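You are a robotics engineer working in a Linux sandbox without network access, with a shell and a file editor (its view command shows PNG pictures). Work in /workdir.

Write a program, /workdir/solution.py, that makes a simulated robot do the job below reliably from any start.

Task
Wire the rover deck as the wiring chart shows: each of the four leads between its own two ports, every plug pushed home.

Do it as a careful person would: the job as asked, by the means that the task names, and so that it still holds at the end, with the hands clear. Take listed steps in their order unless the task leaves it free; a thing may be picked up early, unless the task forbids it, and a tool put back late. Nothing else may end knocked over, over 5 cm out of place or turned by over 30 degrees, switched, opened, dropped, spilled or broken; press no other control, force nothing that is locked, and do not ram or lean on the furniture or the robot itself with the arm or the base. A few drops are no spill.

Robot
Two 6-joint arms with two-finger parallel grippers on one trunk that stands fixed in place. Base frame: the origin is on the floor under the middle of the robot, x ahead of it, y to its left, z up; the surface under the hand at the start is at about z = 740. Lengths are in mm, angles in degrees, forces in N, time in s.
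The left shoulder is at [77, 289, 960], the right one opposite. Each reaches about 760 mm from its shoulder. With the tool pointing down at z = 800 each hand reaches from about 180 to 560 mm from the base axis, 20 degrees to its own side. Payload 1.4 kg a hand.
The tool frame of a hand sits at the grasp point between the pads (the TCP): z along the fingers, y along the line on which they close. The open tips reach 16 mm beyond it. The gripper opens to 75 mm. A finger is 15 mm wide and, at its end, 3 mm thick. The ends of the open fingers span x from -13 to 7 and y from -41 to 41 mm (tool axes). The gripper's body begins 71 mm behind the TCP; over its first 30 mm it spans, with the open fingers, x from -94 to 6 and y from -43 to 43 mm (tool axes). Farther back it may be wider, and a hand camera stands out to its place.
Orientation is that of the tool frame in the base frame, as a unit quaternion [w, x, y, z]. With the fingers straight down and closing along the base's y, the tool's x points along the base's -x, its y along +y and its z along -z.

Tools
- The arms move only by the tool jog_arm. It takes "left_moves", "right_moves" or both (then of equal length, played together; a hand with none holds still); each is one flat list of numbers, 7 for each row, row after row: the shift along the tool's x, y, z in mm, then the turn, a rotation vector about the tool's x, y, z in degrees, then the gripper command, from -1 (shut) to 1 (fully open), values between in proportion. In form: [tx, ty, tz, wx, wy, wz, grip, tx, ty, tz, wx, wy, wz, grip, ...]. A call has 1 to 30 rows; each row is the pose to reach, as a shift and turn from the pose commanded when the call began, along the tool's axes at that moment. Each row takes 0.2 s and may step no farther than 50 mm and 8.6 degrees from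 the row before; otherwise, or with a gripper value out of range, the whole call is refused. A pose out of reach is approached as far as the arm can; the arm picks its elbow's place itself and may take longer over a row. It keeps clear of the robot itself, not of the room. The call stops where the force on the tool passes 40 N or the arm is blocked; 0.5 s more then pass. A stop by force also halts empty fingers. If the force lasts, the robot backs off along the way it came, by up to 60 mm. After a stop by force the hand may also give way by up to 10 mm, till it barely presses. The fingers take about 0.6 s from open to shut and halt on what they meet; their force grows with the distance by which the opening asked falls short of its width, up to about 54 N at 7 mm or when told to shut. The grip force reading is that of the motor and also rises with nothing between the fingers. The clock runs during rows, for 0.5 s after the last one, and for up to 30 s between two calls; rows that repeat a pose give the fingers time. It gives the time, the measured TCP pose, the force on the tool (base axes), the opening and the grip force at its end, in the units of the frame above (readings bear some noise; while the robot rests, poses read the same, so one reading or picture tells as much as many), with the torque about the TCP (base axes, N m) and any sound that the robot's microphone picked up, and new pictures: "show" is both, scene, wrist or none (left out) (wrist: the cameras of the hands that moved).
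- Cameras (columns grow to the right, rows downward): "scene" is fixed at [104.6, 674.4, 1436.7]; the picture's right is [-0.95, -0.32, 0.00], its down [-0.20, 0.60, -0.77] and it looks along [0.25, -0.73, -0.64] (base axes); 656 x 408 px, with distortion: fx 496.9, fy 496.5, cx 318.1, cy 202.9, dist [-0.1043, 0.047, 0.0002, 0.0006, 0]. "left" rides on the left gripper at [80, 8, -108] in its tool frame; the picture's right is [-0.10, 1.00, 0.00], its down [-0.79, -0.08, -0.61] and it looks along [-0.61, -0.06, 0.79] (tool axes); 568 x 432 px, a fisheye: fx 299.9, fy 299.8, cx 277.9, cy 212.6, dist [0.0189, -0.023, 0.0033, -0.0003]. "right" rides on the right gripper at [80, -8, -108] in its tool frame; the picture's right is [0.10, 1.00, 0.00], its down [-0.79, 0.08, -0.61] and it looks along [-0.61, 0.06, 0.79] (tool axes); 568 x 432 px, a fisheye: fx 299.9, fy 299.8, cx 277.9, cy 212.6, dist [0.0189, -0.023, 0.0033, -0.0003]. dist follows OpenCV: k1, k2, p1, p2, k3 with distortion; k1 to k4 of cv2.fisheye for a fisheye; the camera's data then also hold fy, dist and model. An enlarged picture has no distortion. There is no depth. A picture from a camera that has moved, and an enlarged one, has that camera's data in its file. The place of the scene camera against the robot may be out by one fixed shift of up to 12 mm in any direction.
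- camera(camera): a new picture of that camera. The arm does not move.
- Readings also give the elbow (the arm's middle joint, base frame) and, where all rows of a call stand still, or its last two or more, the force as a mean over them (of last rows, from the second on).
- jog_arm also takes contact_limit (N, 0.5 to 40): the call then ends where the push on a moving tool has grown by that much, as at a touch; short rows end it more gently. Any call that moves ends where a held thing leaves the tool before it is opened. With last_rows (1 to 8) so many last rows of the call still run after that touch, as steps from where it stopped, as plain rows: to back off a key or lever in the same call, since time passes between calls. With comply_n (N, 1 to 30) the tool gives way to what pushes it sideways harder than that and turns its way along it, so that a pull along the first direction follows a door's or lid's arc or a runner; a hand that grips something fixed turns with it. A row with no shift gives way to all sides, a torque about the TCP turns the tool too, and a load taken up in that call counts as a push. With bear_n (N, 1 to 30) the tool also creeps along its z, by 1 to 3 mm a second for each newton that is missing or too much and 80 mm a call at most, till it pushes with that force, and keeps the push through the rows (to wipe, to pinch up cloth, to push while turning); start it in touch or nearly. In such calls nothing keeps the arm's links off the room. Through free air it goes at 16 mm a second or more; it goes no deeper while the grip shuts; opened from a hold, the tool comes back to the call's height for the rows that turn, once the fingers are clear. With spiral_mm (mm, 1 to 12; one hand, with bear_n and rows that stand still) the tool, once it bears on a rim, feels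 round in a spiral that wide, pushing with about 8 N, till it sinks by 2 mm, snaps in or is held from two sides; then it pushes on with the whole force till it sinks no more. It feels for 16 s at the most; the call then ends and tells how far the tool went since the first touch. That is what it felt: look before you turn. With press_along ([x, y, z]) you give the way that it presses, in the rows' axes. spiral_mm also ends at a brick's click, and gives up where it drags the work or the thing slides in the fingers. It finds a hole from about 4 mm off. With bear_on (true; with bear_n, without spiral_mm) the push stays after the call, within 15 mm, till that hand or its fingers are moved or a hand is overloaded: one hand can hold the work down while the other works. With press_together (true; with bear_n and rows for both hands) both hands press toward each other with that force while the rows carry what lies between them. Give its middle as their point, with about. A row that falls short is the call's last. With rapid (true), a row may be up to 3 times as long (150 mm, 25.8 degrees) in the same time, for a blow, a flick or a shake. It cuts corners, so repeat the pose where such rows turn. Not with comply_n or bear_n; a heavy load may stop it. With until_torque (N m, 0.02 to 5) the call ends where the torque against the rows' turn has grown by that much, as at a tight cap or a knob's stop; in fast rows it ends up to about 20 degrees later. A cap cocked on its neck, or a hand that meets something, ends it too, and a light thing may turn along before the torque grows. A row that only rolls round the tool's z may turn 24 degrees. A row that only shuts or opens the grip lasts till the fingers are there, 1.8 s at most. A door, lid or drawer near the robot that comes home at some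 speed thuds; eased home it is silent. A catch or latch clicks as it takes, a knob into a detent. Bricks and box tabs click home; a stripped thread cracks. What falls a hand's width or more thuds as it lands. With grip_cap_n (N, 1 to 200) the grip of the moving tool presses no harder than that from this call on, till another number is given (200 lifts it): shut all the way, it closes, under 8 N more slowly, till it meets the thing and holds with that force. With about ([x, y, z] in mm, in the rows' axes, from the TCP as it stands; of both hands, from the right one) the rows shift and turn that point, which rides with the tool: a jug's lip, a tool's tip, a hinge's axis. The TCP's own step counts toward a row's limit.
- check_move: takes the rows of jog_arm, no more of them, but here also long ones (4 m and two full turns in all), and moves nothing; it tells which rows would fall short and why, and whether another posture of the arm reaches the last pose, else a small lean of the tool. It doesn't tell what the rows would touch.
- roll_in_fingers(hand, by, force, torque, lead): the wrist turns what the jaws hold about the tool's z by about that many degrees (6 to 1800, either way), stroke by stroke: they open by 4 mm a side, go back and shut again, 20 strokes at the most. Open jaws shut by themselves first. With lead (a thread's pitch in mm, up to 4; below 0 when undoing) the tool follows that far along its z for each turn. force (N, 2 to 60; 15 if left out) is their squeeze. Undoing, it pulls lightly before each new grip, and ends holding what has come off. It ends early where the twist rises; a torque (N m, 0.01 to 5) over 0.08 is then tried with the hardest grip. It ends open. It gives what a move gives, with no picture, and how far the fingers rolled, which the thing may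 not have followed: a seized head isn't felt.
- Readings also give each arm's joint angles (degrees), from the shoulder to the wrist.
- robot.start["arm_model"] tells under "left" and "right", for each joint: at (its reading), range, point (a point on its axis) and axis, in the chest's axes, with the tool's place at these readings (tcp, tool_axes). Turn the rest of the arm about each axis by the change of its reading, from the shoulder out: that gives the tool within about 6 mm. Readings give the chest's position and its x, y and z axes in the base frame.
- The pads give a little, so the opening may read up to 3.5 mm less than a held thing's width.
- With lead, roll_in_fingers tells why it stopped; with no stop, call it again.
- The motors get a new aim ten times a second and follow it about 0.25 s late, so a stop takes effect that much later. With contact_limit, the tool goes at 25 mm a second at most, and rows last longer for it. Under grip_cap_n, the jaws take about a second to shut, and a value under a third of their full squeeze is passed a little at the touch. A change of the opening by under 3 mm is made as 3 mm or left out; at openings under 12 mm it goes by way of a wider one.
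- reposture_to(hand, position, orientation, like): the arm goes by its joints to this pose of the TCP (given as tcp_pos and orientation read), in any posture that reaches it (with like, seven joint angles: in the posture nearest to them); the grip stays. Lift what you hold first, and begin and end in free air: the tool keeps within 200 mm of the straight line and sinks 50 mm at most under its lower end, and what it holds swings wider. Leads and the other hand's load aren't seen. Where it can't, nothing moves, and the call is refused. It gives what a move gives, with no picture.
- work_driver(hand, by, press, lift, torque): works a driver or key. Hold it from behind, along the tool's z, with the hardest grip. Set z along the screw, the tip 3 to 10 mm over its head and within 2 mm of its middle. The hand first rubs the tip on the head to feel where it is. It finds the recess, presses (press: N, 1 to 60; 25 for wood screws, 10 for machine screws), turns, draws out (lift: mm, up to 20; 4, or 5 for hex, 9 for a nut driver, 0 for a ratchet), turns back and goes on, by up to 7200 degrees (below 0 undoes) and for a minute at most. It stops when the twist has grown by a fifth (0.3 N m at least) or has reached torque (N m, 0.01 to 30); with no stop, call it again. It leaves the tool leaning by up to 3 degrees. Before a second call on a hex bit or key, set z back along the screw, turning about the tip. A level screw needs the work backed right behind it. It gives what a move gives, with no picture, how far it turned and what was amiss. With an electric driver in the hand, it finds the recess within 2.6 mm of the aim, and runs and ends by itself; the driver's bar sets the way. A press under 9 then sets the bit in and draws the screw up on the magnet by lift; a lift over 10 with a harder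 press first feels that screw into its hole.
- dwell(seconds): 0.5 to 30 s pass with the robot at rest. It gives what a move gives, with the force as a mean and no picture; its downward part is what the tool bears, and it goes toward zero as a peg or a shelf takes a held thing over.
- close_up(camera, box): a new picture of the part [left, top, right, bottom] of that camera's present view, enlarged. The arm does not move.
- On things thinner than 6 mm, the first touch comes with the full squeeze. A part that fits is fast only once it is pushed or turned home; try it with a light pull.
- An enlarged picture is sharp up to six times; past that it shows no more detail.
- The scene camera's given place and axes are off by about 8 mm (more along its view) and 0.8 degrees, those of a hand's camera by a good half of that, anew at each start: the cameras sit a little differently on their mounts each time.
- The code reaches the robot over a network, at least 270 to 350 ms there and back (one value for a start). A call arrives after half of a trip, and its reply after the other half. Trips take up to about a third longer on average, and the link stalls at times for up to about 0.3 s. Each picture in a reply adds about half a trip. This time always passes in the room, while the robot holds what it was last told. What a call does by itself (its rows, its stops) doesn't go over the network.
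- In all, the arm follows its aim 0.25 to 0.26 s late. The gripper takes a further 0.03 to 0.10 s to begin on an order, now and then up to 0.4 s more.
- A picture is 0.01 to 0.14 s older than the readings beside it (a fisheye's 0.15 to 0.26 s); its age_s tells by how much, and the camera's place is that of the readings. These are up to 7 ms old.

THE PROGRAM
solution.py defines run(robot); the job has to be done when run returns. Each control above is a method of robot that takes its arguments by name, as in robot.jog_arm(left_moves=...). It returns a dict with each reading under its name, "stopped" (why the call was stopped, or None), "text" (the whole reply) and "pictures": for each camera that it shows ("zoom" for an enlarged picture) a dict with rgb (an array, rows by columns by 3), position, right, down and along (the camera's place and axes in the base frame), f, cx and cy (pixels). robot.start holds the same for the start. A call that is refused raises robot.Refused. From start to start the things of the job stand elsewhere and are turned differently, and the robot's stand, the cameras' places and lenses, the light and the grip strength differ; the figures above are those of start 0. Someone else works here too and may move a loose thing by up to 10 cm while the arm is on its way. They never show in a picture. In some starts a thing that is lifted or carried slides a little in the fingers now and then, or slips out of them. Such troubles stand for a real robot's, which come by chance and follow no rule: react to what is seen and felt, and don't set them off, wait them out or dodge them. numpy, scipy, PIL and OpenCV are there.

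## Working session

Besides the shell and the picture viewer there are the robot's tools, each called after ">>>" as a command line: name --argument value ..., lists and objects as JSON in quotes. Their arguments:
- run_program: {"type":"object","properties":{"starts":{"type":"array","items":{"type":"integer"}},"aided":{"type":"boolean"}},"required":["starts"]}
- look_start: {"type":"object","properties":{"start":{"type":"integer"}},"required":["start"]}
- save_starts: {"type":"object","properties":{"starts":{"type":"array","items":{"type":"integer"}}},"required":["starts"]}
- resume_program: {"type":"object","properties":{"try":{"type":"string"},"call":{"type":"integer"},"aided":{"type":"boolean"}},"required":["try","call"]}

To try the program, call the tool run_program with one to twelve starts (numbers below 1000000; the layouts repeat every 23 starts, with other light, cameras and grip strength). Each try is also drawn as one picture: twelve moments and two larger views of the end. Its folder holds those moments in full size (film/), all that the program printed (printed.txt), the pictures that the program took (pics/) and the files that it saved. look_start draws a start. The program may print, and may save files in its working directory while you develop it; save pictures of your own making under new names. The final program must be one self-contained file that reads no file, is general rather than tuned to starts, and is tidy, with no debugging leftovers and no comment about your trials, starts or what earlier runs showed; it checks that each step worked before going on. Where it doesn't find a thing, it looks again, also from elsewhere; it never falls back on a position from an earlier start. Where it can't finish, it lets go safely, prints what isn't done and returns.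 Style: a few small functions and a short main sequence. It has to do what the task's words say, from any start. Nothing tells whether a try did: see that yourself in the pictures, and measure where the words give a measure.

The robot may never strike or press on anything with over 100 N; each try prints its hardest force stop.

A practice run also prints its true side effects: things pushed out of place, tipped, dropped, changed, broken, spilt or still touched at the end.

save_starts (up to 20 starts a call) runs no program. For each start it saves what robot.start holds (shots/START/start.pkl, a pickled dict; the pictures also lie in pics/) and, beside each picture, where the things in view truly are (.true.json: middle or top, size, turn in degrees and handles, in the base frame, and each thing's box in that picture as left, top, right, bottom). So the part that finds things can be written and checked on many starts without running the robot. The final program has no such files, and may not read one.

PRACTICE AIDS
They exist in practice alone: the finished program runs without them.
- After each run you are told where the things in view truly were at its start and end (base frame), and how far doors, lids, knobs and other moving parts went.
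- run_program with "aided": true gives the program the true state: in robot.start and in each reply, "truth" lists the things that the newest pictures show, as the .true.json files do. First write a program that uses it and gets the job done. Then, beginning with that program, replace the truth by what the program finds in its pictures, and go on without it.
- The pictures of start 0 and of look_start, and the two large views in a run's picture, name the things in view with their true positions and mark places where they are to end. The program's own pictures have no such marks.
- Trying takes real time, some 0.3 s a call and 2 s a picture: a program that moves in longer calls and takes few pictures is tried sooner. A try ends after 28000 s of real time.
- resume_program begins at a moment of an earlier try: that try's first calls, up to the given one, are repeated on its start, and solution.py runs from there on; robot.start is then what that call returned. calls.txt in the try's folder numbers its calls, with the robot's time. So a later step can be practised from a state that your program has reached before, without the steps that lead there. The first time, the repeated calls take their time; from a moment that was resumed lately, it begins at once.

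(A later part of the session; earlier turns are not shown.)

```bash
cd /workdir && cat src/g_work.py src/z_dev.py full.py res.py jb.py
```

```text
# ---------------------------------------------------------------- handling a plug

CARRY = 62                      # height of the fingertips on the way
# Newtons aimed at, row by row. The harder pushes end in a stop, whose recoil may draw the plug back.
GENTLE = (7, 14, 20, 20, 20, 14, 7, 3, 0)
PUSHES = [(7, 14, 20, 30, 20, 14, 7, 3, 0)] + [(6, 12, 18, 34, top, top, 34, 18, 6, 0) for top in (34, 42, 48, 53, 53)]


def close_on(grip, least, most):
    grip.arm.grip(0)
    grip.arm.snapped = False
    log('width', grip.arm.width)  # DEV
    if not least < grip.arm.width < most:
        raise Trouble(f"the fingers did not close on the {grip.colour} plug alone")


def pick(grip, plug, exact):
    """Takes a plug off the table; if exact, flat by its sides."""
    arm, width = grip.arm, PLUGS[grip.colour][1 if on_its_side(grip.colour, plug) else 0]
    arm.opening = grip.opening
    travel(arm, raised(level(plug) @ grip.hand, 38), 90)
    for reach, heights in ((14, (30, 18, 12)), (6, (17, 7, -0.7))):
        plug = sight_again(arm.zoom(apply(plug, MIDDLE), 55 + reach), grip.colour, plug, reach)
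        log('pick', parts(plug), 'hand', gap(level(plug) @ grip.hand, arm.hand)[:3])  # DEV
        arm.approach(*[raised(level(plug) @ grip.hand, height) for height in heights])
    log('down', gap(level(plug) @ grip.hand, arm.hand)[:3], arm.force)  # DEV
    close_on(grip, width - 2 if grip.on_body else 2, width + (0.3 if exact else 1.8))
    arm.go(raised(arm.hand, CARRY - 15))


def check_hold(grip, view):
    """Finds the plug's pose in the hand anew."""
    hand = view.camera @ inv(grip.arm.eye)
    kept = fit_plug(view, grip.colour, hand @ grip.held, np.array([0.5, 0.3, 0.3, 1, 0.7, 0.7]), (0.8, 0.5, 0.4))
    moved = fit_plug(view, grip.colour, hand @ grip.held, np.array([2, 1, 2, 2, 5, 1.5]))
    plug, share = moved if moved[1] > kept[1] + 0.1 else kept
    log('held %.2f' % share, parts(inv(plug) @ hand), grip.arm.width)  # DEV
    if share < 0.4 or grip.arm.width < PLUGS[grip.colour][0] - 3:
        raise Trouble(f"the {grip.colour} plug has slipped")
    grip.held = inv(hand) @ plug


def let_go(grip):
    """Opens the fingers a little and draws them up and away."""
    grip.arm.grip(grip.opening)
    here = grip.arm.hand
    back = pose((-8, 0, 0)) if here[0, 3] > -50 and here[2, 3] > 20 else pose()
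    grip.arm.go(back @ raised(here, 25), back @ back @ raised(here, 45))


def lay_down(grip, spot):
    hand = spot @ inv(grip.held)
    travel(grip.arm, raised(hand, 15), CARRY)
    grip.arm.approach(raised(hand, 15), raised(hand, 8), raised(hand, 1.5))


def port_view(arm, port):
    """A close-up of a port with the labels beside it."""
    y = PORTS[port][0]
    return arm.zoom((0, y - np.sign(y) * 35 * (abs(y) > 200), PORT_HEIGHT), 135)


def hover(arm, port, hand):
    """Goes over a pose of the hand at a port, and learns the arm's errors there. Gives the view."""
    for back, up in ((25, 55), (50, 60), (70, 45)):
        goal = pose((-back, 0, up)) @ hand
        travel(arm, goal, 70)
        if norm(gap(goal, arm.hand)[:3]) > 20:
            raise Trouble(f"the {arm.side} hand is held back")
        view = port_view(arm, port)
        if register(view, 9, 7):
            arm.learn(view)
            return view
    raise Trouble(f"the labels at {port} can't be read")


def at_port(grip, port):
    """Where the held plug is seen to be from its port."""
    view = port_view(grip.arm, port)
    register(view, 5, 4)
    check_hold(grip, view)
    plug = inv(port_pose(port)) @ view.camera @ inv(grip.arm.eye) @ grip.held
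    log('at', parts(plug), 'model', gap(port_pose(port), grip.arm.hand @ grip.held)[:3])  # DEV
    return plug


def press(arm, aims, rapid=False):
    """Plays rows that press on a plug; they may well end in a stop."""
    with suppress(Trouble):
        arm.play(aims, rapid)
    log('push', 'snap' * arm.snapped)  # DEV


def enter(grip, aim):
    """Slides the nose lightly down over the hole, wagging, then wiggles it in under a growing push."""
    arm, nose, hand = grip.arm, PLUGS[grip.colour][2], aim @ inv(grip.held)
    arm.approach(*[pose((-nose - room, 0, 2)) @ hand for room in (16, 6, 1.5)])
    ahead, home = (arm.reach(pose((5, 0, 0)) @ arm.hand) - arm.q) / 5, arm.reach(hand)
    forward, left, up = (arm.pressing(apply(grip.held, (nose, 0, 0)), way) for way in np.eye(3))
    wag, bob = np.resize([0, 1, 0, -1], 17), np.resize([1, 0, -1, 0], 17)
    arm.play([arm.aim + ahead * (1.5 + 7 * i / 16) + 0.8 * left * wag[i] for i in range(17)])
    rows = [arm.aim + 2 * forward] + [arm.aim + 4 * forward + i / 4 * (left * wag[i] + up * bob[i] / 2) for i in range(17)]
    rows += [arm.aim + (home - arm.aim) * min(1, i / 3) + force * forward for i, force in enumerate((8, 13, 18, 18, 18, 13, 8, 3, 0))]
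    press(arm, rows)


def push(grip, forces):
    forward = grip.arm.pressing(grip.held[:3, 3], (1, 0, 0))
    press(grip.arm, [grip.arm.aim + forward * force for force in forces], rapid=True)


def push_home(grip, port, pushes):
    """Pushes harder and harder till the plug snaps in. Tells whether its nose has stayed in the hole."""
    while not grip.arm.snapped:
        plug = at_port(grip, port)
        if plug[0, 3] < 0.7 - PLUGS[grip.colour][2] or norm(plug[1:3, 3]) > 3.5:
            return False
        if not pushes:
            break
        push(grip, pushes.pop(0))
    push(grip, GENTLE)
    return True


def seat(grip, port, wired):
    """Lines the held plug up with the port that it is near, and pushes it in."""
    arm, nose, pushes = grip.arm, PLUGS[grip.colour][2], list(PUSHES)
    for offset in (0, 0, 2, -2, 0):
        before = grip.held
        arm.approach(*[pose((-nose - room, 0, 0)) @ port_pose(port) @ inv(before) for room in (22, 12, 6)])
        miss = apply(at_port(grip, port) @ inv(grip.held) @ before, (nose, 0, 0)) + [6, -offset, -0.5]
        if not can_push(arm, grip.colour, grip.held @ pose((2, 0, 0)), port, wired):
            raise Trouble(f"the {grip.colour} plug has slid in the fingers")
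        enter(grip, pose(-np.clip(miss, -6, 6)) @ port_pose(port))
        if push_home(grip, port, pushes):
            return
    raise Trouble(f"the {grip.colour} plug does not enter {port}")


def plug_in(grip, port, wired):
    """Carries the held plug to its port and seats it."""
    arm = grip.arm
    check_hold(grip, arm.zoom(apply(arm.hand @ grip.held, MIDDLE), 55))
    check_hold(grip, hover(arm, port, port_pose(port) @ inv(grip.held)))
    arm.go(pose((-PLUGS[grip.colour][2] - 25, 0, 8)) @ port_pose(port) @ inv(grip.held))
    seat(grip, port, wired)


def inspect(arms, port, wired):
    """Looks down on a port, and notes in wired where the plug in it is."""
    colour, y = COLOURS[port], PORTS[port][0]
    arm, hand = next((arm, hand) for arm in nearest_first(arms, y) for tilt in (8, 20, 33)
                     for hand in [hand_pose((0, y, 50), 0, tilt)] if in_reach(arm, pose((-25, 0, 55)) @ hand, 20))
    arm.opening = 75
    view = hover(take_turn(arms, arm), port, hand)
    fits = [fit_plug(view, colour, port_pose(port) @ pose((-out, 0, 0)), np.array([3, 0.6, 0.3, 5, 4, 4]), pivot=(out, 0, 0))
            for out in range(0, PLUGS[colour][2] + 1, 3)]
    plug, share = max(fits, key=lambda fit: fit[1])
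    log('inspect', port, '%.2f' % share, gap(port_pose(port), plug))  # DEV
    wired.pop(port, None)
    if share > 0.5:
        wired[port] = plug


def reseat(arms, port, wired, tried):
    """Takes a plug that is not quite in and presses it home, or else seats it anew."""
    plug, grip = wired[port], ways_in(arms, COLOURS[port], port, wired)[0][1]
    arm, hand, width = take_turn(arms, grip.arm), level(plug) @ grip.hand, PLUGS[grip.colour][0]
    nearly_in = plug[0, 3] > -3.5 and not tried_on(plug, tried)
    tried.append((plug, grip))
    log('RESEAT', port)  # DEV
    arm.opening = grip.opening
    hover(arm, port, hand)
    try:
        arm.approach(raised(hand, 30), raised(hand, 12), hand)
        close_on(grip, width - 2, width + 1.8)
        if nearly_in:
            push(grip, GENTLE)
        else:
            seat(grip, port, wired)
    finally:
        let_go(grip)
        inspect(arms, port, wired)


def wire(grip, plug, port, spot, wired):
    """Puts the plug into the port, or lays it down on the spot."""
    arm = grip.arm
    log('JOB', grip.colour, port, parts(plug)[[0, 1, 3, 5]], arm.side, grip.back, round(grip.opening), parts(grip.hand)[3:], None if spot is None else parts(spot)[[0, 1, 3, 5]])  # DEV
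    try:
        pick(grip, plug, exact=spot is None)
        if spot is None:
            plug_in(grip, port, wired)
        else:
            lay_down(grip, spot)
    except Trouble:
        if arm.opening == 0 and arm.width > 3 and arm.hand[2, 3] > 20:
            arm.go(pose((-25, 0, 0)) @ arm.hand)
            lay_down(grip, level(plug))
        raise
    finally:
        let_go(grip)


def next_job(arms, wired, tried):
    """(grip, plug, port, spot) for the next loose plug. A lead is finished before another is begun."""
    colours = [c for c in LEADS if len(free_ports(c, wired)) == 1 and len(tried) < 20] or [c for c in LEADS if free_ports(c, wired)]
    plugs, clutter = find_plugs(arms, colours, wired)
    choices = []
    for colour, rough, port in jobs(plugs, wired, tried):
        if choices and colour != choices[0][1].colour:
            continue
        try:
            plug, cover = look_down(arms, colour, rough)
            spots = free_spots(colour, plug, [other for other in plugs[colour] if other is not rough], wired, clutter)
            price, grip, spot = choose_grip(arms, colour, plug, port, wired, cover, spots, tried_on(plug, tried))
        except Trouble as trouble:
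            log('TROUBLE (skip)', trouble)  # DEV
            tried.append((rough, None))
            continue
        log('cover', len(cover), grip.covers(level(plug), cover), price)  # DEV
        choices.append((price, grip, plug, port, spot))
        if price < 20 or len(cover) < 20:
            break
    if not choices:
        raise Trouble("no loose plug can be taken")
    return min(choices, key=lambda choice: choice[0])[1:]


def wire_next(arms, wired, tried):
    grip, plug, port, spot = next_job(arms, wired, tried)
    tried.append((plug, grip))
    take_turn(arms, grip.arm)
    try:
        wire(grip, plug, port, spot, wired)
    finally:
        if spot is None:
            inspect(arms, port, wired)


def not_home(wired, tried):
    """The ports whose plugs stand out. A little more is allowed of one that was pressed again."""
    return [port for port, plug in wired.items() if plug[0, 3] < (-1.4 if tried_on(plug, tried) else -0.8)]


def wire_all(arms, wired):
    troubles = 0  # DEV
    tried = []
    for turn in range(24):
        checkpoint(str(turn), arms, wired)  # DEV
        try:
            if not_home(wired, tried):
                reseat(arms, not_home(wired, tried)[0], wired, tried)
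            elif len(wired) < len(COLOURS):
                wire_next(arms, wired, tried)
            else:
                for port in sorted(COLOURS, key=lambda port: PORTS[port][0]):
                    inspect(arms, port, wired)
                if len(wired) == len(COLOURS) and not not_home(wired, tried):
                    break
        except Trouble as trouble:
            print("Trying again:", trouble)
            log('TROUBLE', trouble)  # DEV
            troubles += 1  # DEV
            if troubles > 4: break  # DEV
    for arm in arms:
        park(arm)


def run(robot):
    arms = [Arm(robot, side) for side in ("left", "right")]
    for arm in arms:
        park(arm)
    for arm in arms:
        get_bearings(arm)
        log(arm.errors)  # DEV
    wire_all(arms, {})




# ======================= development harness
import pickle as _pk, time as _time, traceback as _tb
np.set_printoptions(precision=2, suppress=True, linewidth=220)
_REC = []
def log(*a):
    with open('log.txt', 'a') as f: print(len(_REC), *a, file=f)
class _Rec:
    def __init__(s, robot): s.r = robot; s.start = robot.start; s.Refused = robot.Refused; s.npic = 0
    def __getattr__(s, name):
        def call(**kw):
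            t = _time.time()
            r = getattr(s.r, name)(**kw)
            c = dict(r); c['pictures'] = {k: {a: b for a, b in p.items() if a != 'rgb'} for k, p in r.get('pictures', {}).items()}
            _REC.append((name, kw, c, _time.time() - t))
            if r.get('stopped') or 'heard' in r.get('text', '') or 'short' in r.get('text', ''): log('REPLY', r.get('stopped'), [l for l in r['text'].split('\n') if 'heard' in l or 'short' in l])
            return r
        return call
def harness(f):
    def run(robot):
        t = _time.time()
        try: f(_Rec(robot))
        except Exception: log(_tb.format_exc()); raise
        finally:
            log('real time', _time.time() - t, 'cpu', _time.process_time(), {n: (sum(r[0] == n for r in _REC), round(sum(r[3] for r in _REC if r[0] == n))) for n in {r[0] for r in _REC}})
            _pk.dump(_FITS, open('fits.pkl', 'wb')); st = dict(robot.start); _pk.dump((st, _REC), open('rec.pkl', 'wb'))
    return run

import base64 as _b64, copy as _copy
def checkpoint(name, arms, extra=None):
    out = []
    for A in arms:
        d = dict(A.__dict__); d.pop('robot'); l = dict(d.pop('lens').__dict__); l['rgb'] = l['rgb'].shape; d['_lens'] = l; out.append(d)
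    _pk.dump((out, extra), open(f'cp_{name}.pkl', 'wb')); log('CHECKPOINT', name)
def restore(robot):
    ds, extra = _pk.loads(_b64.b64decode(_STATE)); arms = []
    for d in ds:
        A = Arm.__new__(Arm); l = d.pop('_lens'); A.__dict__.update(d); A.robot = robot; A.anchored = None
        A.lens = View.__new__(View); l['rgb'] = np.zeros(l['rgb'], np.float32); A.lens.__dict__.update(l); arms.append(A)
    return arms, extra

_FITS = []
_fit_plug = fit_plug
def fit_plug(view, colour, guess, slack, *a, **k):
    out = _fit_plug(view, colour, guess, slack, *a, **k); _FITS.append((len(_REC) - 1, view.camera.copy(), colour, guess, slack, out)); return out
_run = run
@harness
def run(robot):
    _run(robot)
    robot.jog_arm(left_moves=[0,0,0,0,0,0,0],show='both')
@harness
def run(robot):
    arms, wired = restore(robot)
    wire_all(arms, wired)
    robot.jog_arm(left_moves=[0,0,0,0,0,0,0],show='both')
# compact job log: python3 jb.py RUN [from]
import sys,re,glob
def nums(s): return [float(x) for x in re.findall(r'-?\d+\.\d*',s)]
d=sorted(glob.glob(f'runs/{sys.argv[1]}*'),key=len)[0]; lo=int(sys.argv[2]) if len(sys.argv)>2 else 0; hi=int(sys.argv[3]) if len(sys.argv)>3 else 9999
out='';cov=''
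for l in open(d+'/log.txt'):
    w=l.split()
    if len(w)<2 or not w[0].isdigit() or not lo<=int(w[0])<=hi: continue
    if w[1]=='CHECKPOINT': out+='\n%s cp%s'%(w[0],w[2])
    elif w[1]=='cover': cov=' c'+w[3] if w[3]!='0' else ''
    elif w[1]=='JOB':
        port=l[l.index(w[2])+len(w[2])+1:l.index('[')].replace('COMPUTER: ','')[:5].strip(); n=nums(l[l.index('['):]); m=re.search(r'\] (l|r)\w+ (\d+) (\d+)',l)
        out+=' @%s %s %s [%d %d r%d h%d] %s b%s o%s (%d %d %d)%s'%(w[0],w[2][0],port,*map(round,n[:4]),*m.groups(),*map(round,n[4:7]),cov)+('' if 'None' in l else ' ->[%d %d r%d h%d]'%tuple(map(round,n[7:11])))
    elif w[1]=='RESEAT': out+=' RESEAT '+' '.join(w[2:])[-8:]
    elif w[1]=='width': out+=' w%.1f'%float(w[2])
    elif w[1]=='at': out+=' |%.1f'%nums(l)[0]
    elif w[1]=='push' and 'snap' in l: out+='S'
    elif w[1]=='inspect': n=nums(l); out+=' =>%.1f(%.1f)'%(n[1],n[0]) if n[0]>.3 else ' =>none'
    elif w[1]=='TROUBLE': out+=' !'+' '.join(w[3:])[:48]
    elif w[1]=='candidate': out+=' cand'
print(out.strip())
```

```bash
cd /workdir && for s in 1 5 0 15 19 21 6; do echo "== $s"; python3 jb.py 030_start$s; done
```

```text
== 1
44 cp0 @57 g DRIVE [-16 -63 r0 h63] r b21 o22 (-4 147 -13) w11.1 |-19.1 |-5.6 |-2.7SS =>0.0(1.0)
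84 cp1 @89 g SERIA [-64 -89 r0 h45] r b21 o30 (0 147 0) w11.1 |-21.1 |-5.3SS =>-0.1(1.0)
112 cp2 @124 b CAMER [-63 123 r0 h-78] l b21 o35 (0 147 0) w16.0 |-15.2 |-4.5SS =>-0.8(1.0)
148 cp3 @153 b USB B [-97 114 r-1 h-49] l b9 o28 (0 160 0) ->[-181 114 r0 h-50] w15.9
164 cp4 @169 b USB B [-191 107 r2 h-93] l b21 o35 (0 147 0) w16.1 |-17.2 |-5.2SS =>0.3(1.0)
193 cp5 @204 y NET A [-152 -18 r0 h71] r b21 o34 (0 147 0) w15.2 |-19.4 |-4.4SS =>0.0(1.0)
228 cp6 @233 y SCANN [-55 5 r-2 h61] r b21 o26 (-4 143 -12) c9 w0.0 =>none !fingers did not close on the yellow plug alone
244 cp7 @249 y SCANN [-67 13 r-3 h66] r b21 o34 (0 147 0) w15.2 |-19.1 |-5.4 |-4.5 |-11.2 |-10.2 =>none !right arm was stopped: stopped in row 4 (right h
283 cp8 @288 y SCANN [-64 14 r27 h76] r b21 o34 (-4 147 -13) w19.8 =>none !fingers did not close on the yellow plug alone
299 cp9 @304 y SCANN [-67 15 r29 h78] r b25 o26 (0 147 0) w18.9 =>none !fingers did not close on the yellow plug alone
315 cp10 @320 y SCANN [-65 17 r30 h78] r b25 o34 (-4 147 -13) w19.8 =>none !fingers did not close on the yellow plug alone
== 5
38 cp0 @51 b CAMER [-24 26 r-1 h-89] l b21 o30 (-8 146 30) w15.9 |-15.5 |-6.9 |-13.2 |-8.6 |-5.0 |-4.9 |-5.1 |-5.3 =>none !blue plug has slipped
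94 cp1 @109 b CAMER [-15 161 r-1 h-30] l b21 o35 (4 147 13) =>none !left arm was stopped: stopped in row 1 (left han
120 cp2 @135 b CAMER [-15 155 r0 h-33] l b25 o35 (0 143 0) w0.0 =>none !fingers did not close on the blue plug alone
145 cp3 @159 b USB B [-67 70 r-1 h-67] l b21 o35 (0 147 0) w16.1 |-16.1SS =>0.3(1.0)
181 cp4 @186 b CAMER [-12 152 r-2 h26] l b25 o35 (15 142 -5) w16.3 |-15.2 |-0.1 |1.1SS =>-0.3(1.0)
214 cp5 @228 g DRIVE [-77 -24 r0 h71] r b21 o30 (0 147 0) w10.9 |-18.2 |-5.9SS =>-1.5(1.0)
251 cp6 RESEAT : SERIAL w10.9 =>-1.2(1.0)
260 cp7 @266 g SERIA [-118 -19 r0 h59] l b21 o30 (0 147 0) w10.9 |-20.0 |-5.6 |-4.7SS =>-0.1(1.0)
293 cp8 @308 r 12 V [-185 167 r1 h-101] l b21 o31 (0 147 0) w12.2 |-15.3SS =>0.1(1.0)
332 cp9 @337 r BATTE [-27 143 r-1 h-5] l b21 o31 (4 147 13) w12.2 |-15.0SS =>-0.2(1.0)
359 cp10 @372 y NET A [-217 -15 r1 h68] r b21 o34 (0 147 0) w15.1 |-17.6 |-5.4SS =>-0.2(1.0)
396 cp11 @401 y SCANN [-138 -127 r0 h-23] r b21 o34 (0 147 0) c71 w15.3 =>none !right hand is held back
417 cp12 @422 y SCANN [-138 -141 r0 h-32] r b21 o26 (0 147 0) c6 w15.0 =>none !right hand is held back
== 0
38 cp0 @54 g DRIVE [-31 11 r-3 h87] r b21 o30 (-4 147 -13) w11.3 |-19.6 |-4.7SS =>0.0(1.0)
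78 cp1 @83 g SERIA [-79 -32 r1 h48] r b21 o30 (0 147 0) w11.1 |-20.8 |-5.3SS =>0.1(1.0)
106 cp2 cand cand @141 b CAMER [-40 76 r0 h-72] l b21 o35 (0 147 0) w16.1 |-15.2SS =>-1.2(1.0)
164 cp3 RESEAT RA: DATA w16.3 =>-0.1(1.0)
173 cp4 @178 b USB B [-85 77 r0 h-50] l b21 o35 (0 147 0) w16.1 |-17.6 |-5.3SS =>0.6(1.0)
202 cp5 cand @232 r BATTE [-184 30 r0 h-88] l b21 o31 (0 147 0) w12.1 |-14.4 |-7.6SS =>-0.1(1.0)
256 cp6 @261 r 12 V [-231 29 r1 h-100] l b21 o31 (0 147 0) w12.0 |-15.5SS =>0.1(1.0)
283 cp7 cand @313 y NET A [-208 -104 r1 h57] r b43 o27 (0 160 0) c39 ->[-181 -164 r0 h50] !right arm was stopped: stopped in row 1 (right h
321 cp8 @337 y SCANN [-194 -114 r0 h59] r b43 o27 (0 160 0) c2 ->[-141 -89 r0 h50] w15.0
348 cp9 @354 y SCANN [-149 -92 r1 h55] r b21 o34 (0 147 0) w15.3 |-18.6 |-2.8SS =>0.2(1.0)
378 cp10 @383 y NET A [-207 -73 r0 h82] r b21 o34 (0 147 0) w15.2 |-23.6 |-4.3SS =>0.0(1.0)
406 cp11 =>-0.3(1.0) =>0.1(1.0) =>-0.0(1.0) =>0.3(1.0) =>0.4(1.0) =>0.1(1.0) =>-0.1(1.0) =>-0.1(1.0)
== 15
38 cp0 @51 b CAMER [-29 71 r2 h-100] l b21 o30 (-8 146 30) w16.1 =>none !blue plug has slipped
67 cp1 @81 b CAMER [-33 68 r1 h-97] l b21 o35 (-12 147 17) w16.5 |-13.0 |-6.4 |-4.2SS =>-0.0(1.0)
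108 cp2 @113 b USB B [-68 93 r-1 h-74] l b21 o27 (0 147 0) w16.1 |-16.7 |-5.5SS =>0.2(1.0)
138 cp3 @148 g DRIVE [-70 -75 r-2 h110] r b21 o30 (15 146 -5) w11.2 |-19.2 |-3.3SS =>-0.1(1.0)
173 cp4 @178 g SERIA [-123 -92 r0 h97] r b21 o30 (0 147 0) w11.0 |-20.0 |-5.5 |-4.8SS =>0.2(1.0)
205 cp5 @216 r BATTE [-79 -20 r1 h-114] l b21 o31 (-27 146 22) w12.2 |-13.9 |-6.3SS =>-0.2(1.0)
241 cp6 @246 r 12 V [-115 -5 r0 h-89] l b21 o31 (0 147 0) w12.2 |-15.7SS =>0.1(1.0)
268 cp7 @275 y SCANN [-177 -36 r0 h108] r b21 o34 (0 147 0) w15.0 =>none !right hand is held back
293 cp8 @299 y SCANN [-179 -37 r0 h109] r b21 o34 (0 147 0) w15.0 |-19.4 |-5.8SS =>0.1(1.0)
324 cp9 @329 y NET A [-216 -53 r0 h91] r b21 o34 (0 147 0) w15.2 |-18.7 |-6.4SS =>-0.5(1.0)
353 cp10 =>0.0(1.0) =>-0.2(1.0) =>-0.1(1.0) =>-0.5(1.0) =>-0.1(0.9) =>0.0(1.0) =>-0.2(1.0) =>-0.8(0.9)
== 19
38 cp0 @63 g DRIVE [-16 -49 r2 h63] r b21 o22 (-4 147 -13) w11.0 |-18.9 |-5.3SS =>0.0(1.0)
87 cp1 @92 g SERIA [-74 -79 r0 h40] r b21 o30 (0 147 0) w11.0 |-20.2 |-5.4SS =>0.3(1.0)
115 cp2 @139 b CAMER [-55 76 r2 h-103] l b21 o35 (-15 146 5) =>none !blue plug is not where it was
147 cp3 cand @171 b CAMER [-57 77 r1 h-103] l b21 o35 (-15 146 5) =>none !blue plug is not where it was
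179 cp4 cand @202 b USB B [-103 89 r0 h-103] l b21 o35 (0 147 0) w16.1 |-16.3 |-4.8SS =>0.5(1.0)
227 cp5 @232 b CAMER [-17 53 r2 h-3] l b21 o35 (-4 147 -13) w16.3 |-14.2 |-3.9 |-3.1 |-3.5 |-1.9SS =>-0.1(1.0)
263 cp6 @284 r BATTE [-145 185 r0 h-60] l b21 o31 (0 147 0) w12.0 |-14.3SS =>0.0(1.0)
306 cp7 @311 r 12 V [-188 155 r0 h-81] l b21 o31 (0 147 0) w12.2 |-14.1 |-2.8SS =>0.1(1.0)
337 cp8 @352 y SCANN [-158 -72 r-3 h70] r b21 o26 (0 147 0) c1 w15.1 |-18.8 |-3.0SS =>0.1(1.0)
376 cp9 @389 y NET A [-219 -64 r-1 h87] r b21 o34 (0 147 0) w15.1 |-18.7SS =>-0.3(1.0)
411 cp10 =>0.1(1.0) =>0.0(1.0) =>0.0(1.0) =>0.5(1.0) =>0.3(1.0) =>0.2(1.0) =>-0.2(1.0) =>-0.2(1.0)
== 21
38 cp0 @50 b CAMER [-32 -6 r-2 h-93] l b21 o35 (-12 147 17) =>none !blue plug is not where it was
58 cp1 @74 b CAMER [-32 -7 r-2 h-93] l b21 o35 (-12 147 17) w15.9 |-15.3 |-4.6 |-2.3SS =>-1.5(1.0)
101 cp2 RESEAT RA: DATA w16.3 =>-1.5(1.0)
110 cp3 RESEAT RA: DATA w16.3 |-3.1 |-3.3 |-2.0 |-1.3 |-1.5 |-1.8 |-2.0 |-1.3 =>-0.5(1.0)
139 cp4 @144 b USB B [-73 70 r1 h-39] l b21 o35 (0 147 0) w16.3 |-16.0SS =>0.3(1.0)
165 cp5 @177 g DRIVE [-37 -135 r-1 h75] r b21 o30 (0 147 0) w11.1 |-22.7 |-5.1 |-4.2SS =>0.1(1.0)
204 cp6 @209 g SERIA [-44 -100 r1 h16] r b21 o30 (0 147 0) w11.1 |-21.1SS =>0.1(1.0)
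230 cp7 @245 r BATTE [-157 34 r0 h-106] l b21 o23 (0 147 0) c10 w11.8 |-15.9 |-5.8SS =>-0.9(1.0)
270 cp8 RESEAT 12 V OUT w12.2 =>-0.6(1.0)
279 cp9 @284 r 12 V [-190 60 r0 h-87] l b21 o31 (0 147 0) w11.8 |-14.2 |-6.0SS =>0.4(1.0)
307 cp10 @316 y NET A [-203 -37 r0 h79] r b21 o34 (0 147 0) w15.2 |-19.7 |-4.8SS =>0.2(1.0)
339 cp11 @344 y SCANN [-157 -46 r0 h81] r b43 o27 (0 160 0) c7 ->[-126 -86 r0 h75] w14.8
356 cp12 @361 y SCANN [-77 -106 r0 h17] r b21 o34 (0 147 0) w15.2 |-20.0 |-3.8 |-1.5SS =>0.1(1.0)
388 cp13 =>0.1(1.0) =>0.1(1.0) =>0.2(1.0) =>0.1(1.0) =>0.2(1.0) =>0.4(1.0) =>-0.8(1.0) =>-0.3(1.0)
== 6
38 cp0 @53 g DRIVE [-51 -6 r-1 h121] r b21 o30 (23 147 -35) w10.8 |-20.1 |-2.6SS =>0.3(0.9)
77 cp1 @84 g SERIA [-89 -37 r3 h113] r b21 o30 (31 144 -9) w11.0 |-19.4 |-6.0 |-4.6SS =>-0.3(1.0)
111 cp2 @121 b CAMER [-56 38 r-1 h-121] l b21 o35 (-27 146 22) w16.3 |-15.1 |-2.0 |-1.7 |-3.6SS =>-0.7(1.0)
150 cp3 @155 b USB B [-81 87 r0 h-116] l b21 o35 (-15 146 5) w16.1 |-15.0 |-4.4SS =>0.1(1.0)
180 cp4 @189 y SCANN [-155 -30 r0 h94] r b21 o34 (0 147 0) w15.0 |-19.7SS =>0.2(1.0)
212 cp5 @219 y NET A [-200 -36 r0 h84] r b21 o34 (0 147 0) w15.4 |-18.4 |-5.3SS =>-0.2(1.0)
243 cp6 @249 r BATTE [-158 73 r0 h-102] l b21 o31 (0 147 0) w12.2 |-14.7 |-6.2SS =>-0.2(1.0)
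274 cp7 @279 r 12 V [-197 82 r0 h-91] l b21 o31 (0 147 0) w12.2 |-14.1 |-5.4SS =>0.1(1.0)
305 cp8 =>0.1(1.0) =>0.1(1.0) =>-0.2(1.0) =>-0.2(1.0) =>0.1(1.0) =>0.1(1.0) =>-0.8(0.9) =>-0.3(1.0)
323 cp9 RESEAT RA: DATA w16.1 =>-0.5(0.9)
332 cp10 =>-0.2(1.0) =>-0.0(1.0) =>-0.2(1.0) =>-0.3(1.0) =>0.1(1.0) =>0.0(1.0) =>-0.4(0.9) =>-0.3(1.0)
```

```bash
cd /workdir && awk '$1>=228 && $1<=300' runs/030_start1*/log.txt | cut -c1-260; cat pv.py; ls runs/030_start1 runs/030_start1/film | head -60
```

```text
228 reg 22
228 inspect COMPUTER: NET A 1.00 [ 0.02 -0.07 -0.18  1.59  3.25  0.25]
228 CHECKPOINT 6
233 cover 342 9 20.833333333333336
233 JOB yellow SCANNER: NET [-54.77   5.01  -1.89  60.69] right 21 26 [ -4.17 142.54 -12.47] None
236 pick [-55.62   5.87   6.99  -0.08  -0.09  60.79] hand [-0.04 -3.3  38.01]
238 pick [-54.76   3.58   6.86   1.28  -1.98  60.56] hand [ 3.16  5.87 21.  ]
239 down [ 7.2   7.58 13.97] [-3.5 -0.2  5.9]
240 width 0.0
241 REPLY None ["right hand out of reach, approached as far as the arm can: row 1 (row 1: the arm can't take that pose from this posture; short by 0.0 mm and 3.0 degrees)"]
244 reg 14
244 inspect SCANNER: NET 0.00 [0. 0. 0. 0. 0. 0.]
244 TROUBLE the fingers did not close on the yellow plug alone
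244 CHECKPOINT 7
249 cover 296 0 0.0
249 JOB yellow SCANNER: NET [-66.66  12.8   -2.78  65.75] right 21 34 [  0. 147.   0.] None
252 pick [-66.66  15.92   6.82   0.49  -0.53  66.01] hand [-1.35 -5.9  37.43]
254 pick [-67.05  15.72   6.44   0.9   -0.16  66.09] hand [-0.25  0.26 13.36]
255 down [2.1  1.89 4.2 ] [-0.9 -0.8  3.1]
256 width 15.2
258 held 0.83 [-20.16  -0.19  -3.14   0.56 144.18  -0.99] 15.2
260 reg 14
260 held 0.86 [-20.13  -0.09  -3.09   0.75 144.28  -0.44] 15.1
263 reg 9
263 held 0.80 [-20.    -0.08  -3.07   0.75 144.35  -0.3 ] 15.1
263 at [-19.07  -1.84  -3.43   1.88  -2.76   0.2 ] model [-19.66  -0.57  -4.62]
267 push 
268 reg 9
268 held 0.80 [-19.81  -0.03  -3.16   1.14 143.96   0.18] 15.0
268 at [-5.42  0.61  0.12  1.31 -1.66 -0.31] model [-5.78  1.74 -0.92]
269 push 
270 reg 9
270 held 0.82 [-19.65  -0.02  -3.26   1.26 143.72   0.34] 15.0
270 at [-4.52  0.62  0.13  1.16 -1.7  -0.27] model [-4.61  0.18 -1.02]
271 REPLY stopped in row 7 (right hand): the arm was blocked; the commanded pose is now the measured one []
271 push 
272 reg 9
272 held 0.77 [-18.77   0.08  -3.29   1.18 138.35   0.9 ] 15.1
272 at [-11.16   0.62   1.22   0.9    5.27  -0.38] model [-20.27   2.18  -0.32]
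273 REPLY stopped in row 7 (right hand): the arm was blocked; the commanded pose is now the measured one []
273 push 
274 reg 10
274 held 0.80 [-17.9   -0.18  -2.59   2.21 126.41  -0.64] 15.3
274 at [-10.25   1.37  30.32   1.38  13.58   1.3 ] model [-8.57  3.31 31.12]
275 REPLY stopped in row 4 (right hand): the force on the tool passed its limit at 46 N (the readings are from after the stop); the commanded pose is now the measured one []
283 reg 14
283 inspect SCANNER: NET 0.00 [0. 0. 0. 0. 0. 0.]
283 TROUBLE the right arm was stopped: stopped in row 4 (right hand): the force on the tool passed its limit at 46 N (the readings are from after the stop); the commanded pose is now the measured one
283 CHECKPOINT 8
288 cover 359 0 6.333333333333334
288 JOB yellow SCANNER: NET [-64.43  13.88  27.47  75.91] right 21 34 [ -3.8  146.52 -12.82] None
291 pick [-66.11  17.45   9.44  27.8   19.47  76.06] hand [ 3.16 -5.59 38.49]
293 pick [-66.59  17.29   9.25  27.33  19.66  76.01] hand [-2.29 -1.22 12.  ]
294 down [-1.14  0.35 -0.19] [-0.3 -0.3  0.8]
295 width 19.8
299 reg 14
299 inspect SCANNER: NET 0.00 [0. 0. 0. 0. 0. 0.]
299 TROUBLE the fingers did not close on the yellow plug alone
299 CHECKPOINT 9
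230 reg 6
230 held 0.80 [-20.18   0.24  -2.66  -1.16 147.32  -0.17] 12.0
230 at [-13.87   0.04  -0.57   0.05  -0.99   0.24] model [-15.15  -0.35   0.11]
234 push 
235 reg 6
235 held 0.63 [-20.02   0.26  -2.65  -1.53 147.78  -0.27] 12.0
235 at [-6.32 -0.29  0.92 -0.64  0.53 -0.73] model [-7.27 -1.47  1.15]
236 REPLY None ['heard: snap']
236 push snap
237 push snap
241 reg 16
241 inspect BATTERY: 12 V OUT 1.00 [-0.25  0.12  0.02 -0.54  3.15  0.21]
241 CHECKPOINT 6
246 cover 183 0 0.0
246 JOB red COMPUTER: 12 V IN [-115.18   -5.24   -0.33  -89.09] left 21 31 [  0. 147.   0.] None
249 pick [-114.94   -7.38    7.56   -0.98   -0.79  -88.96] hand [-0.19  3.85 40.98]
251 pick [-113.28   -5.64    8.62   -1.25   -0.82  -88.64] hand [-4.2  -0.96 11.32]
252 down [-0.62  0.81  1.02] [ 0.1 -0.8  1.3]
253 width 12.2
255 held 0.66 [-20.6    0.07  -5.03  -1.3  147.11   0.48] 12.2
257 reg 18
257 held 0.70 [-20.53   0.12  -4.95  -1.96 147.17   0.29] 12.2
260 reg 10
260 held 0.64 [-20.57   0.12  -5.04  -2.26 147.39   0.22] 12.2
260 at [-15.73   0.03  -0.06   0.17  -0.56  -0.11] model [-16.59   0.54   0.04]
263 REPLY None ['heard: snap']
263 push snap
264 push snap
268 reg 20
268 inspect COMPUTER: 12 V IN 1.00 [ 0.05 -0.16 -0.   -0.99  2.72  0.9 ]
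268 CHECKPOINT 7
275 cover 189 0 0.0
275 JOB yellow SCANNER: NET [-177.07  -36.42    0.23  108.28] right 21 34 [  0. 147.   0.] None
278 pick [-176.93  -33.7     7.35    0.44   -0.31  108.07] hand [-1.85 -6.25 37.25]
280 pick [-175.61  -35.16    7.52    0.36   -0.61  107.68] hand [-3.19  1.66 13.36]
281 down [-1.11 -0.79  1.22] [-0.6 -0.2  4.1]
282 width 15.0
284 held 0.66 [-19.96   0.04  -5.31   0.06 147.03   0.05] 15.0
293 reg 10
293 inspect SCANNER: NET 0.00 [0. 0. 0. 0. 0. 0.]
293 TROUBLE the right hand is held back
293 CHECKPOINT 8
299 cover 0 0 3.0
299 JOB yellow SCANNER: NET [-179.48  -36.71   -0.1   108.83] right 21 34 [  0. 147.   0.] None
232 cover 0 0 3.3333333333333335
232 JOB blue CAMERA: DATA [-16.79  53.2    1.56  -3.1 ] left 21 35 [ -3.8  146.52 -12.82] None
234 pick [-15.03  57.01   3.83  -0.21  -0.64  -2.72] hand [-3.07 -5.75 42.43]
236 pick [-14.75  56.38   4.15  -0.11  -0.58  -2.59] hand [-0.09  1.46 13.15]
237 down [-0.07 -0.7   2.64] [-0.9  1.   5.2]
238 width 16.3
240 held 0.79 [-18.9   -0.03  -3.34  -1.75 148.69  -0.51] 16.3
242 reg 17
242 held 0.89 [-18.94  -0.    -3.33  -1.02 148.29  -0.47] 16.1
245 reg 8
245 held 0.81 [-18.82   0.01  -3.41  -0.63 148.56  -0.11] 16.1
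245 at [-14.22   0.75   0.89  -0.45  -1.27   0.22] model [-14.87   0.35   0.6 ]
249 push 
250 reg 7
250 held 0.81 [-18.77   0.01  -3.4   -0.61 148.24   0.14] 16.1
250 at [-3.86  0.03  0.59 -0.44  0.29 -0.1 ] model [-4.74 -2.13  0.39]
251 push 
252 reg 6
252 held 0.81 [-18.71   0.    -3.45  -0.49 148.15   0.37] 16.1
252 at [-3.1   0.06  0.51 -0.65  0.13 -0.41] model [-4.19 -0.63  0.15]
253 REPLY stopped in row 7 (left hand): the arm was blocked (hand on something outside); the commanded pose is now the measured one []
253 push 
254 reg 6
254 held 0.78 [-18.66   0.01  -3.45  -0.43 148.04   0.36] 16.1
254 at [-3.49  0.15  0.53 -1.13  0.6  -0.21] model [-4.31 -0.44  0.65]
255 REPLY stopped in row 7 (left hand): the arm was blocked (hand on something outside); the commanded pose is now the measured one []
255 push 
256 reg 6
256 held 0.74 [-18.47  -0.07  -3.39  -0.94 143.64  -0.49] 16.3
256 at [-1.88  0.07  0.69 -0.87  3.15 -0.65] model [-2.71 -0.93  1.3 ]
257 REPLY stopped in row 7 (left hand): the arm was blocked; the commanded pose is now the measured one ['heard: snap']
257 push snap
258 push snap
263 reg 19
263 inspect CAMERA: DATA 1.00 [-0.07  0.13  0.    0.18  3.22 -0.21]
263 CHECKPOINT 6
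284 cover 0 0 0.0
284 JOB red BATTERY: 12 V OUT [-144.85  185.17    0.03  -60.5 ] left 21 31 [  0. 147.   0.] None
286 pick [-145.59  183.28    4.22    0.45   -0.06  -60.28] hand [-0.35  2.59 40.34]
288 pick [-145.12  183.18    4.33    0.4    -0.41  -60.18] hand [-1.03 -0.01 11.09]
289 down [-1.98  0.    0.48] [-0.1  0.9  5.8]
290 width 12.0
292 held 0.59 [-21.09  -0.11  -5.37  -1.38 146.86  -0.09] 12.0
294 reg 13
294 held 0.58 [-21.23   0.    -5.44  -1.99 146.23  -0.06] 12.0
297 reg 6
297 held 0.78 [-21.11  -0.01  -5.34  -2.05 146.81   0.26] 12.0
297 at [-14.33  -1.14  -0.57  -0.44  -0.85  -0.2 ] model [-15.19  -1.36  -0.11]
300 REPLY None ['heard: snap']
# usage: pv.py RUN size call call ... : shows the pictures of these calls, upright
from dv import *
st,rec=load(sys.argv[1]); S=int(sys.argv[2]); ims=[]
for n in map(int,sys.argv[3:]):
    while not rec[n-1][2]['pictures']: n-=1
    for p in rec[n-1][2]['pictures'].values():
        im=cv2.imread(p['file'])[::-1,::-1]; im=cv2.resize(im,None,fx=S/im.shape[1],fy=S/im.shape[1],interpolation=cv2.INTER_AREA); cv2.putText(im,str(n),(4,16),0,0.5,(255,0,255),1); ims.append(im)
mont(ims,'v/m.png',cols=min(len(ims),max(1,1300//S)))
runs/030_start1:
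calls.txt
cp_0.pkl
cp_1.pkl
cp_10.pkl
cp_2.pkl
cp_3.pkl
cp_4.pkl
cp_5.pkl
cp_6.pkl
cp_7.pkl
cp_8.pkl
cp_9.pkl
film
film.png
fits.pkl
log.txt
pics
printed.txt
rec.pkl
solution.py

runs/030_start1/film:
00_0s.png
01_28s.png
02_68s.png
03_90s.png
04_117s.png
05_170s.png
06_214s.png
07_309s.png
08_385s.png
09_479s.png
10_668s.png
11_693s.png
```

```bash
cd /workdir && awk '$1>=38 && $1<=146' runs/030_start5/log.txt | cut -c1-260; awk '$1>=396' runs/030_start5/log.txt | cut -c1-260
```

```text
38 [-32.18 -73.99  -4.34   4.3   -0.52  -1.99  -2.2    0.45   1.4   -0.27  -0.72  -0.52   0.68  -0.07  -0.48   0.36  -0.01   0.07]
38 CHECKPOINT 0
51 cover 0 0 11.666666666666668
51 JOB blue CAMERA: DATA [-23.89  26.33  -0.68 -88.96] left 21 30 [ -7.7  146.49  30.22] None
53 pick [-25.12  28.04   4.84  -0.96  -0.99 -88.87] hand [-0.52 -0.42 38.93]
55 pick [-24.6   28.13   5.31  -0.55  -0.86 -89.07] hand [-1.7   0.55 12.21]
56 down [0.56 1.31 3.86] [-2.   1.3  8.5]
57 width 15.9
59 held 0.94 [-20.76   0.07   2.69   1.91 146.44  11.42] 15.9
61 reg 18
61 held 0.96 [-20.94   0.1    2.71   1.46 145.98  12.21] 15.9
64 reg 13
64 held 0.84 [-20.93   0.1    2.72   1.63 146.22  12.57] 15.9
64 at [-15.52  -1.21  -0.07  -0.61  -1.38   0.23] model [-15.83  -1.01   0.74]
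68 push 
69 reg 11
69 held 0.88 [-21.06   0.1    2.87   1.86 144.13  11.01] 15.8
69 at [-6.89 -0.4   1.09  0.48  3.07  0.31] model [-6.84 -0.35  1.37]
70 REPLY stopped in row 6 (left hand): the arm was blocked; the commanded pose is now the measured one []
70 push 
71 reg 13
71 held 0.85 [-21.     0.12   2.91   1.92 143.59   9.54] 15.6
71 at [-13.16   0.14   0.34   1.71   4.59   0.81] model [-19.44  -0.32  -0.91]
73 reg 11
73 held 0.86 [-20.87   0.1    2.92   2.08 144.7    8.29] 15.6
73 at [-8.61 -1.13 -0.16  0.41 -3.16  0.89] model [-8.34 -1.32  0.88]
77 push 
78 reg 10
78 held 0.90 [-20.75   0.11   2.73   1.56 140.84   6.78] 15.8
78 at [-4.98 -0.25  0.75  0.22  2.58  0.11] model [-4.57 -1.36  1.29]
79 REPLY stopped in row 7 (left hand): the arm was blocked; the commanded pose is now the measured one []
79 push 
80 reg 12
80 held 0.78 [-20.83   0.12   3.11   1.69 131.88   6.26] 15.8
80 at [-4.94 -0.33  1.61 -0.36  9.77  0.79] model [-4.78 -2.35  2.97]
81 REPLY stopped in row 7 (left hand): the arm was blocked; the commanded pose is now the measured one []
81 push 
82 reg 13
82 held 0.52 [-20.74   0.06   3.78   0.98 132.48   5.63] 15.6
82 at [-5.08 -0.68  4.81 -0.72  5.53  0.25] model [-4.6  -4.    8.04]
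84 reg 12
84 held 0.87 [-22.27   0.12   4.46   0.01 122.79   4.42] 15.6
84 at [-5.29 -0.81  0.79 -0.05  6.11  0.53] model [-5.47 -0.79  3.05]
87 REPLY stopped in row 23 (left hand): the held thing left the tool; the commanded pose is now the measured one []
87 push 
88 reg 0
88 held 0.00 [-22.27   0.12   4.46   0.01 122.79   4.42] 0.0
94 reg 20
94 inspect CAMERA: DATA 0.11 [-1.42  0.22  0.14 -0.47  1.06 -1.15]
94 TROUBLE the blue plug has slipped
94 CHECKPOINT 1
109 cover 2 0 3.3333333333333335
109 JOB blue CAMERA: DATA [-14.95 161.14  -1.16 -29.92] left 21 35 [  3.8  146.52  12.82] None
111 pick [-14.01 162.94   5.48   2.04   5.97 -29.32] hand [-1.1  -1.89 36.39]
113 pick [-13.48 164.88   4.66   2.53   6.07 -29.12] hand [-2.03 -4.67 22.78]
114 down [-4.8  -0.77 15.67] [-10.8   0.6  13.8]
115 REPLY stopped in row 1 (left hand): the force on the tool passed its limit at 40 N (the readings are from after the stop); the commanded pose is now the measured one []
120 reg 21
120 inspect CAMERA: DATA 0.05 [-1.46 -0.28 -0.    1.32  0.35  3.48]
120 TROUBLE the left arm was stopped: stopped in row 1 (left hand): the force on the tool passed its limit at 40 N (the readings are from after the stop); the commanded pose is now the measured one
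120 CHECKPOINT 2
135 cover 1 0 6.0
135 JOB blue CAMERA: DATA [-15.14 155.09   0.36 -32.99] left 25 35 [  0. 143.   0.] None
137 pick [-14.27 156.36   5.92   1.86   5.55 -32.56] hand [-1.27 -1.08 36.26]
139 pick [-14.   157.28   4.73   1.88   5.69 -32.53] hand [-1.15 -2.26 25.6 ]
140 down [-3.41 -1.5  18.44] [-10.3  -1.4  16.5]
141 width 0.0
145 reg 19
145 inspect CAMERA: DATA 0.04 [-1.35 -0.32  0.    1.62  0.57  3.98]
145 TROUBLE the fingers did not close on the blue plug alone
145 CHECKPOINT 3
396 reg 21
396 inspect COMPUTER: NET A 0.99 [-0.25 -0.11  0.27  0.5  -0.43  0.2 ]
396 CHECKPOINT 11
401 cover 361 71 106.5
401 JOB yellow SCANNER: NET [-138.04 -126.86   -0.31  -22.97] right 21 34 [  0. 147.   0.] None
403 pick [-135.33 -126.55    7.17    0.54   -1.3   -22.75] hand [-2.41 -0.74 36.06]
405 pick [-133.   -126.1     6.43    0.45   -2.62  -22.57] hand [-5.11 -2.65 11.44]
406 down [ 0.3  -0.35  2.43] [-1.  -1.   5.2]
407 width 15.3
409 held 0.59 [-16.95  -0.14  -4.93  -0.41 147.7    0.76] 15.1
417 reg 14
417 inspect SCANNER: NET 0.00 [0. 0. 0. 0. 0. 0.]
417 TROUBLE the right hand is held back
417 CHECKPOINT 12
422 cover 210 6 11.0
422 JOB yellow SCANNER: NET [-137.63 -140.85    0.5   -32.  ] right 21 26 [  0. 147.   0.] None
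424 pick [-137.55 -140.15    6.44    0.52    0.15  -31.5 ] hand [-1.84  0.22 37.03]
426 pick [-136.99 -141.47    6.79    0.21   -0.08  -31.54] hand [ 0.32  1.2  13.84]
427 down [1.64 0.09 3.78] [-0.6 -0.9  3.5]
428 width 15.0
430 held 0.58 [-18.03  -0.12  -2.97   0.66 146.74   0.82] 15.0
438 reg 14
438 inspect SCANNER: NET 0.00 [0. 0. 0. 0. 0. 0.]
438 TROUBLE the right hand is held back
440 real time 1397.6890909671783 cpu 36.186203384 {'jog_arm': (259, 1084), 'close_up': (155, 244), 'reposture_to': (10, 7), 'camera': (16, 27)}
```

```bash
cd /workdir && python3 pv.py 030_start1 320 233 236 238 254 260 268 270 272 274 288 291 293
```

```text
(no output)
```

View /workdir/v/m.png

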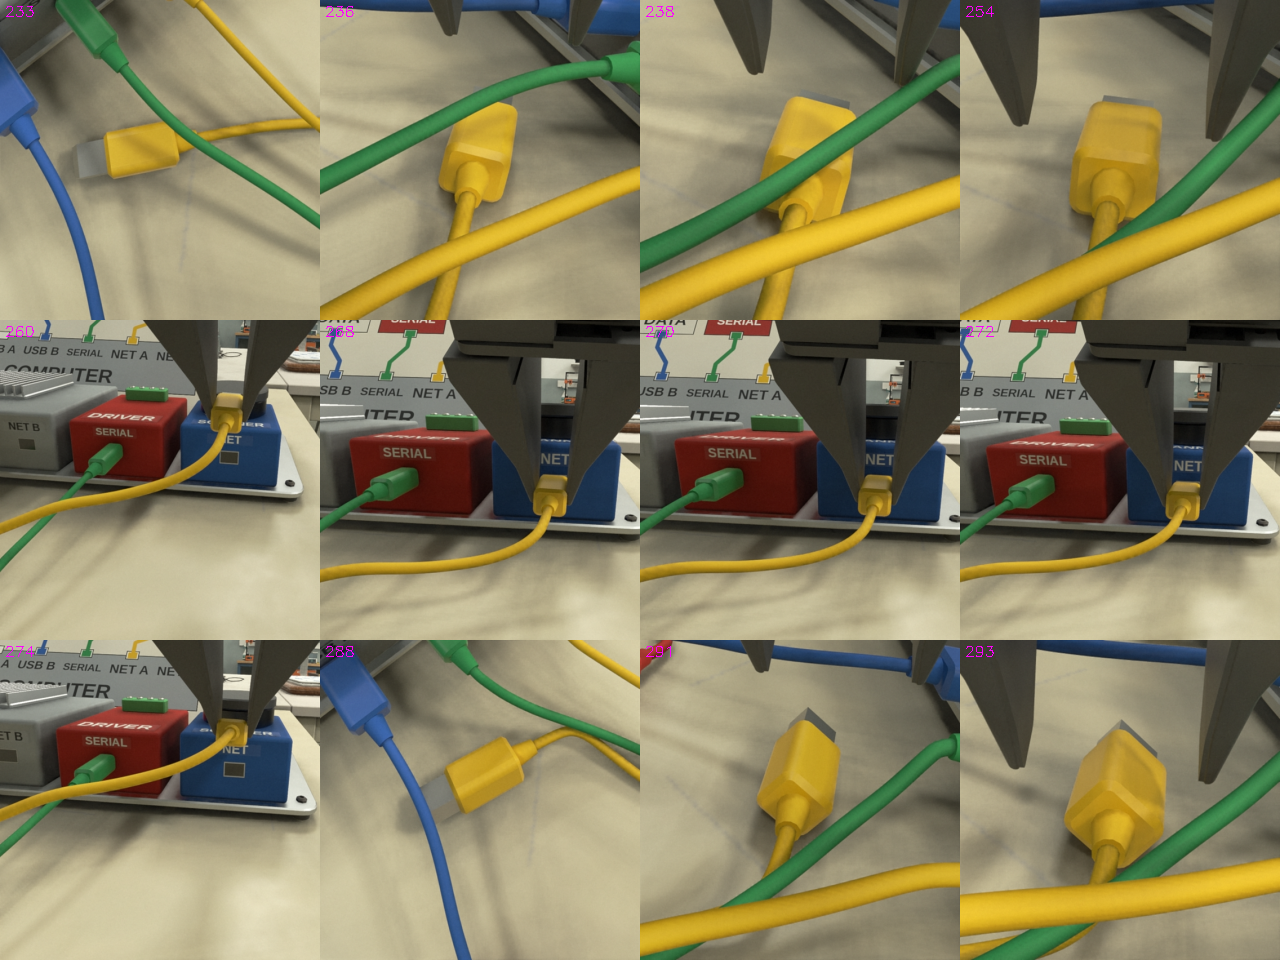

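```bash
cd /workdir && python3 pv.py 030_start5 320 55 59 64 82 109 113 139 401 405 409 414 422
```

```text
(no output)
```

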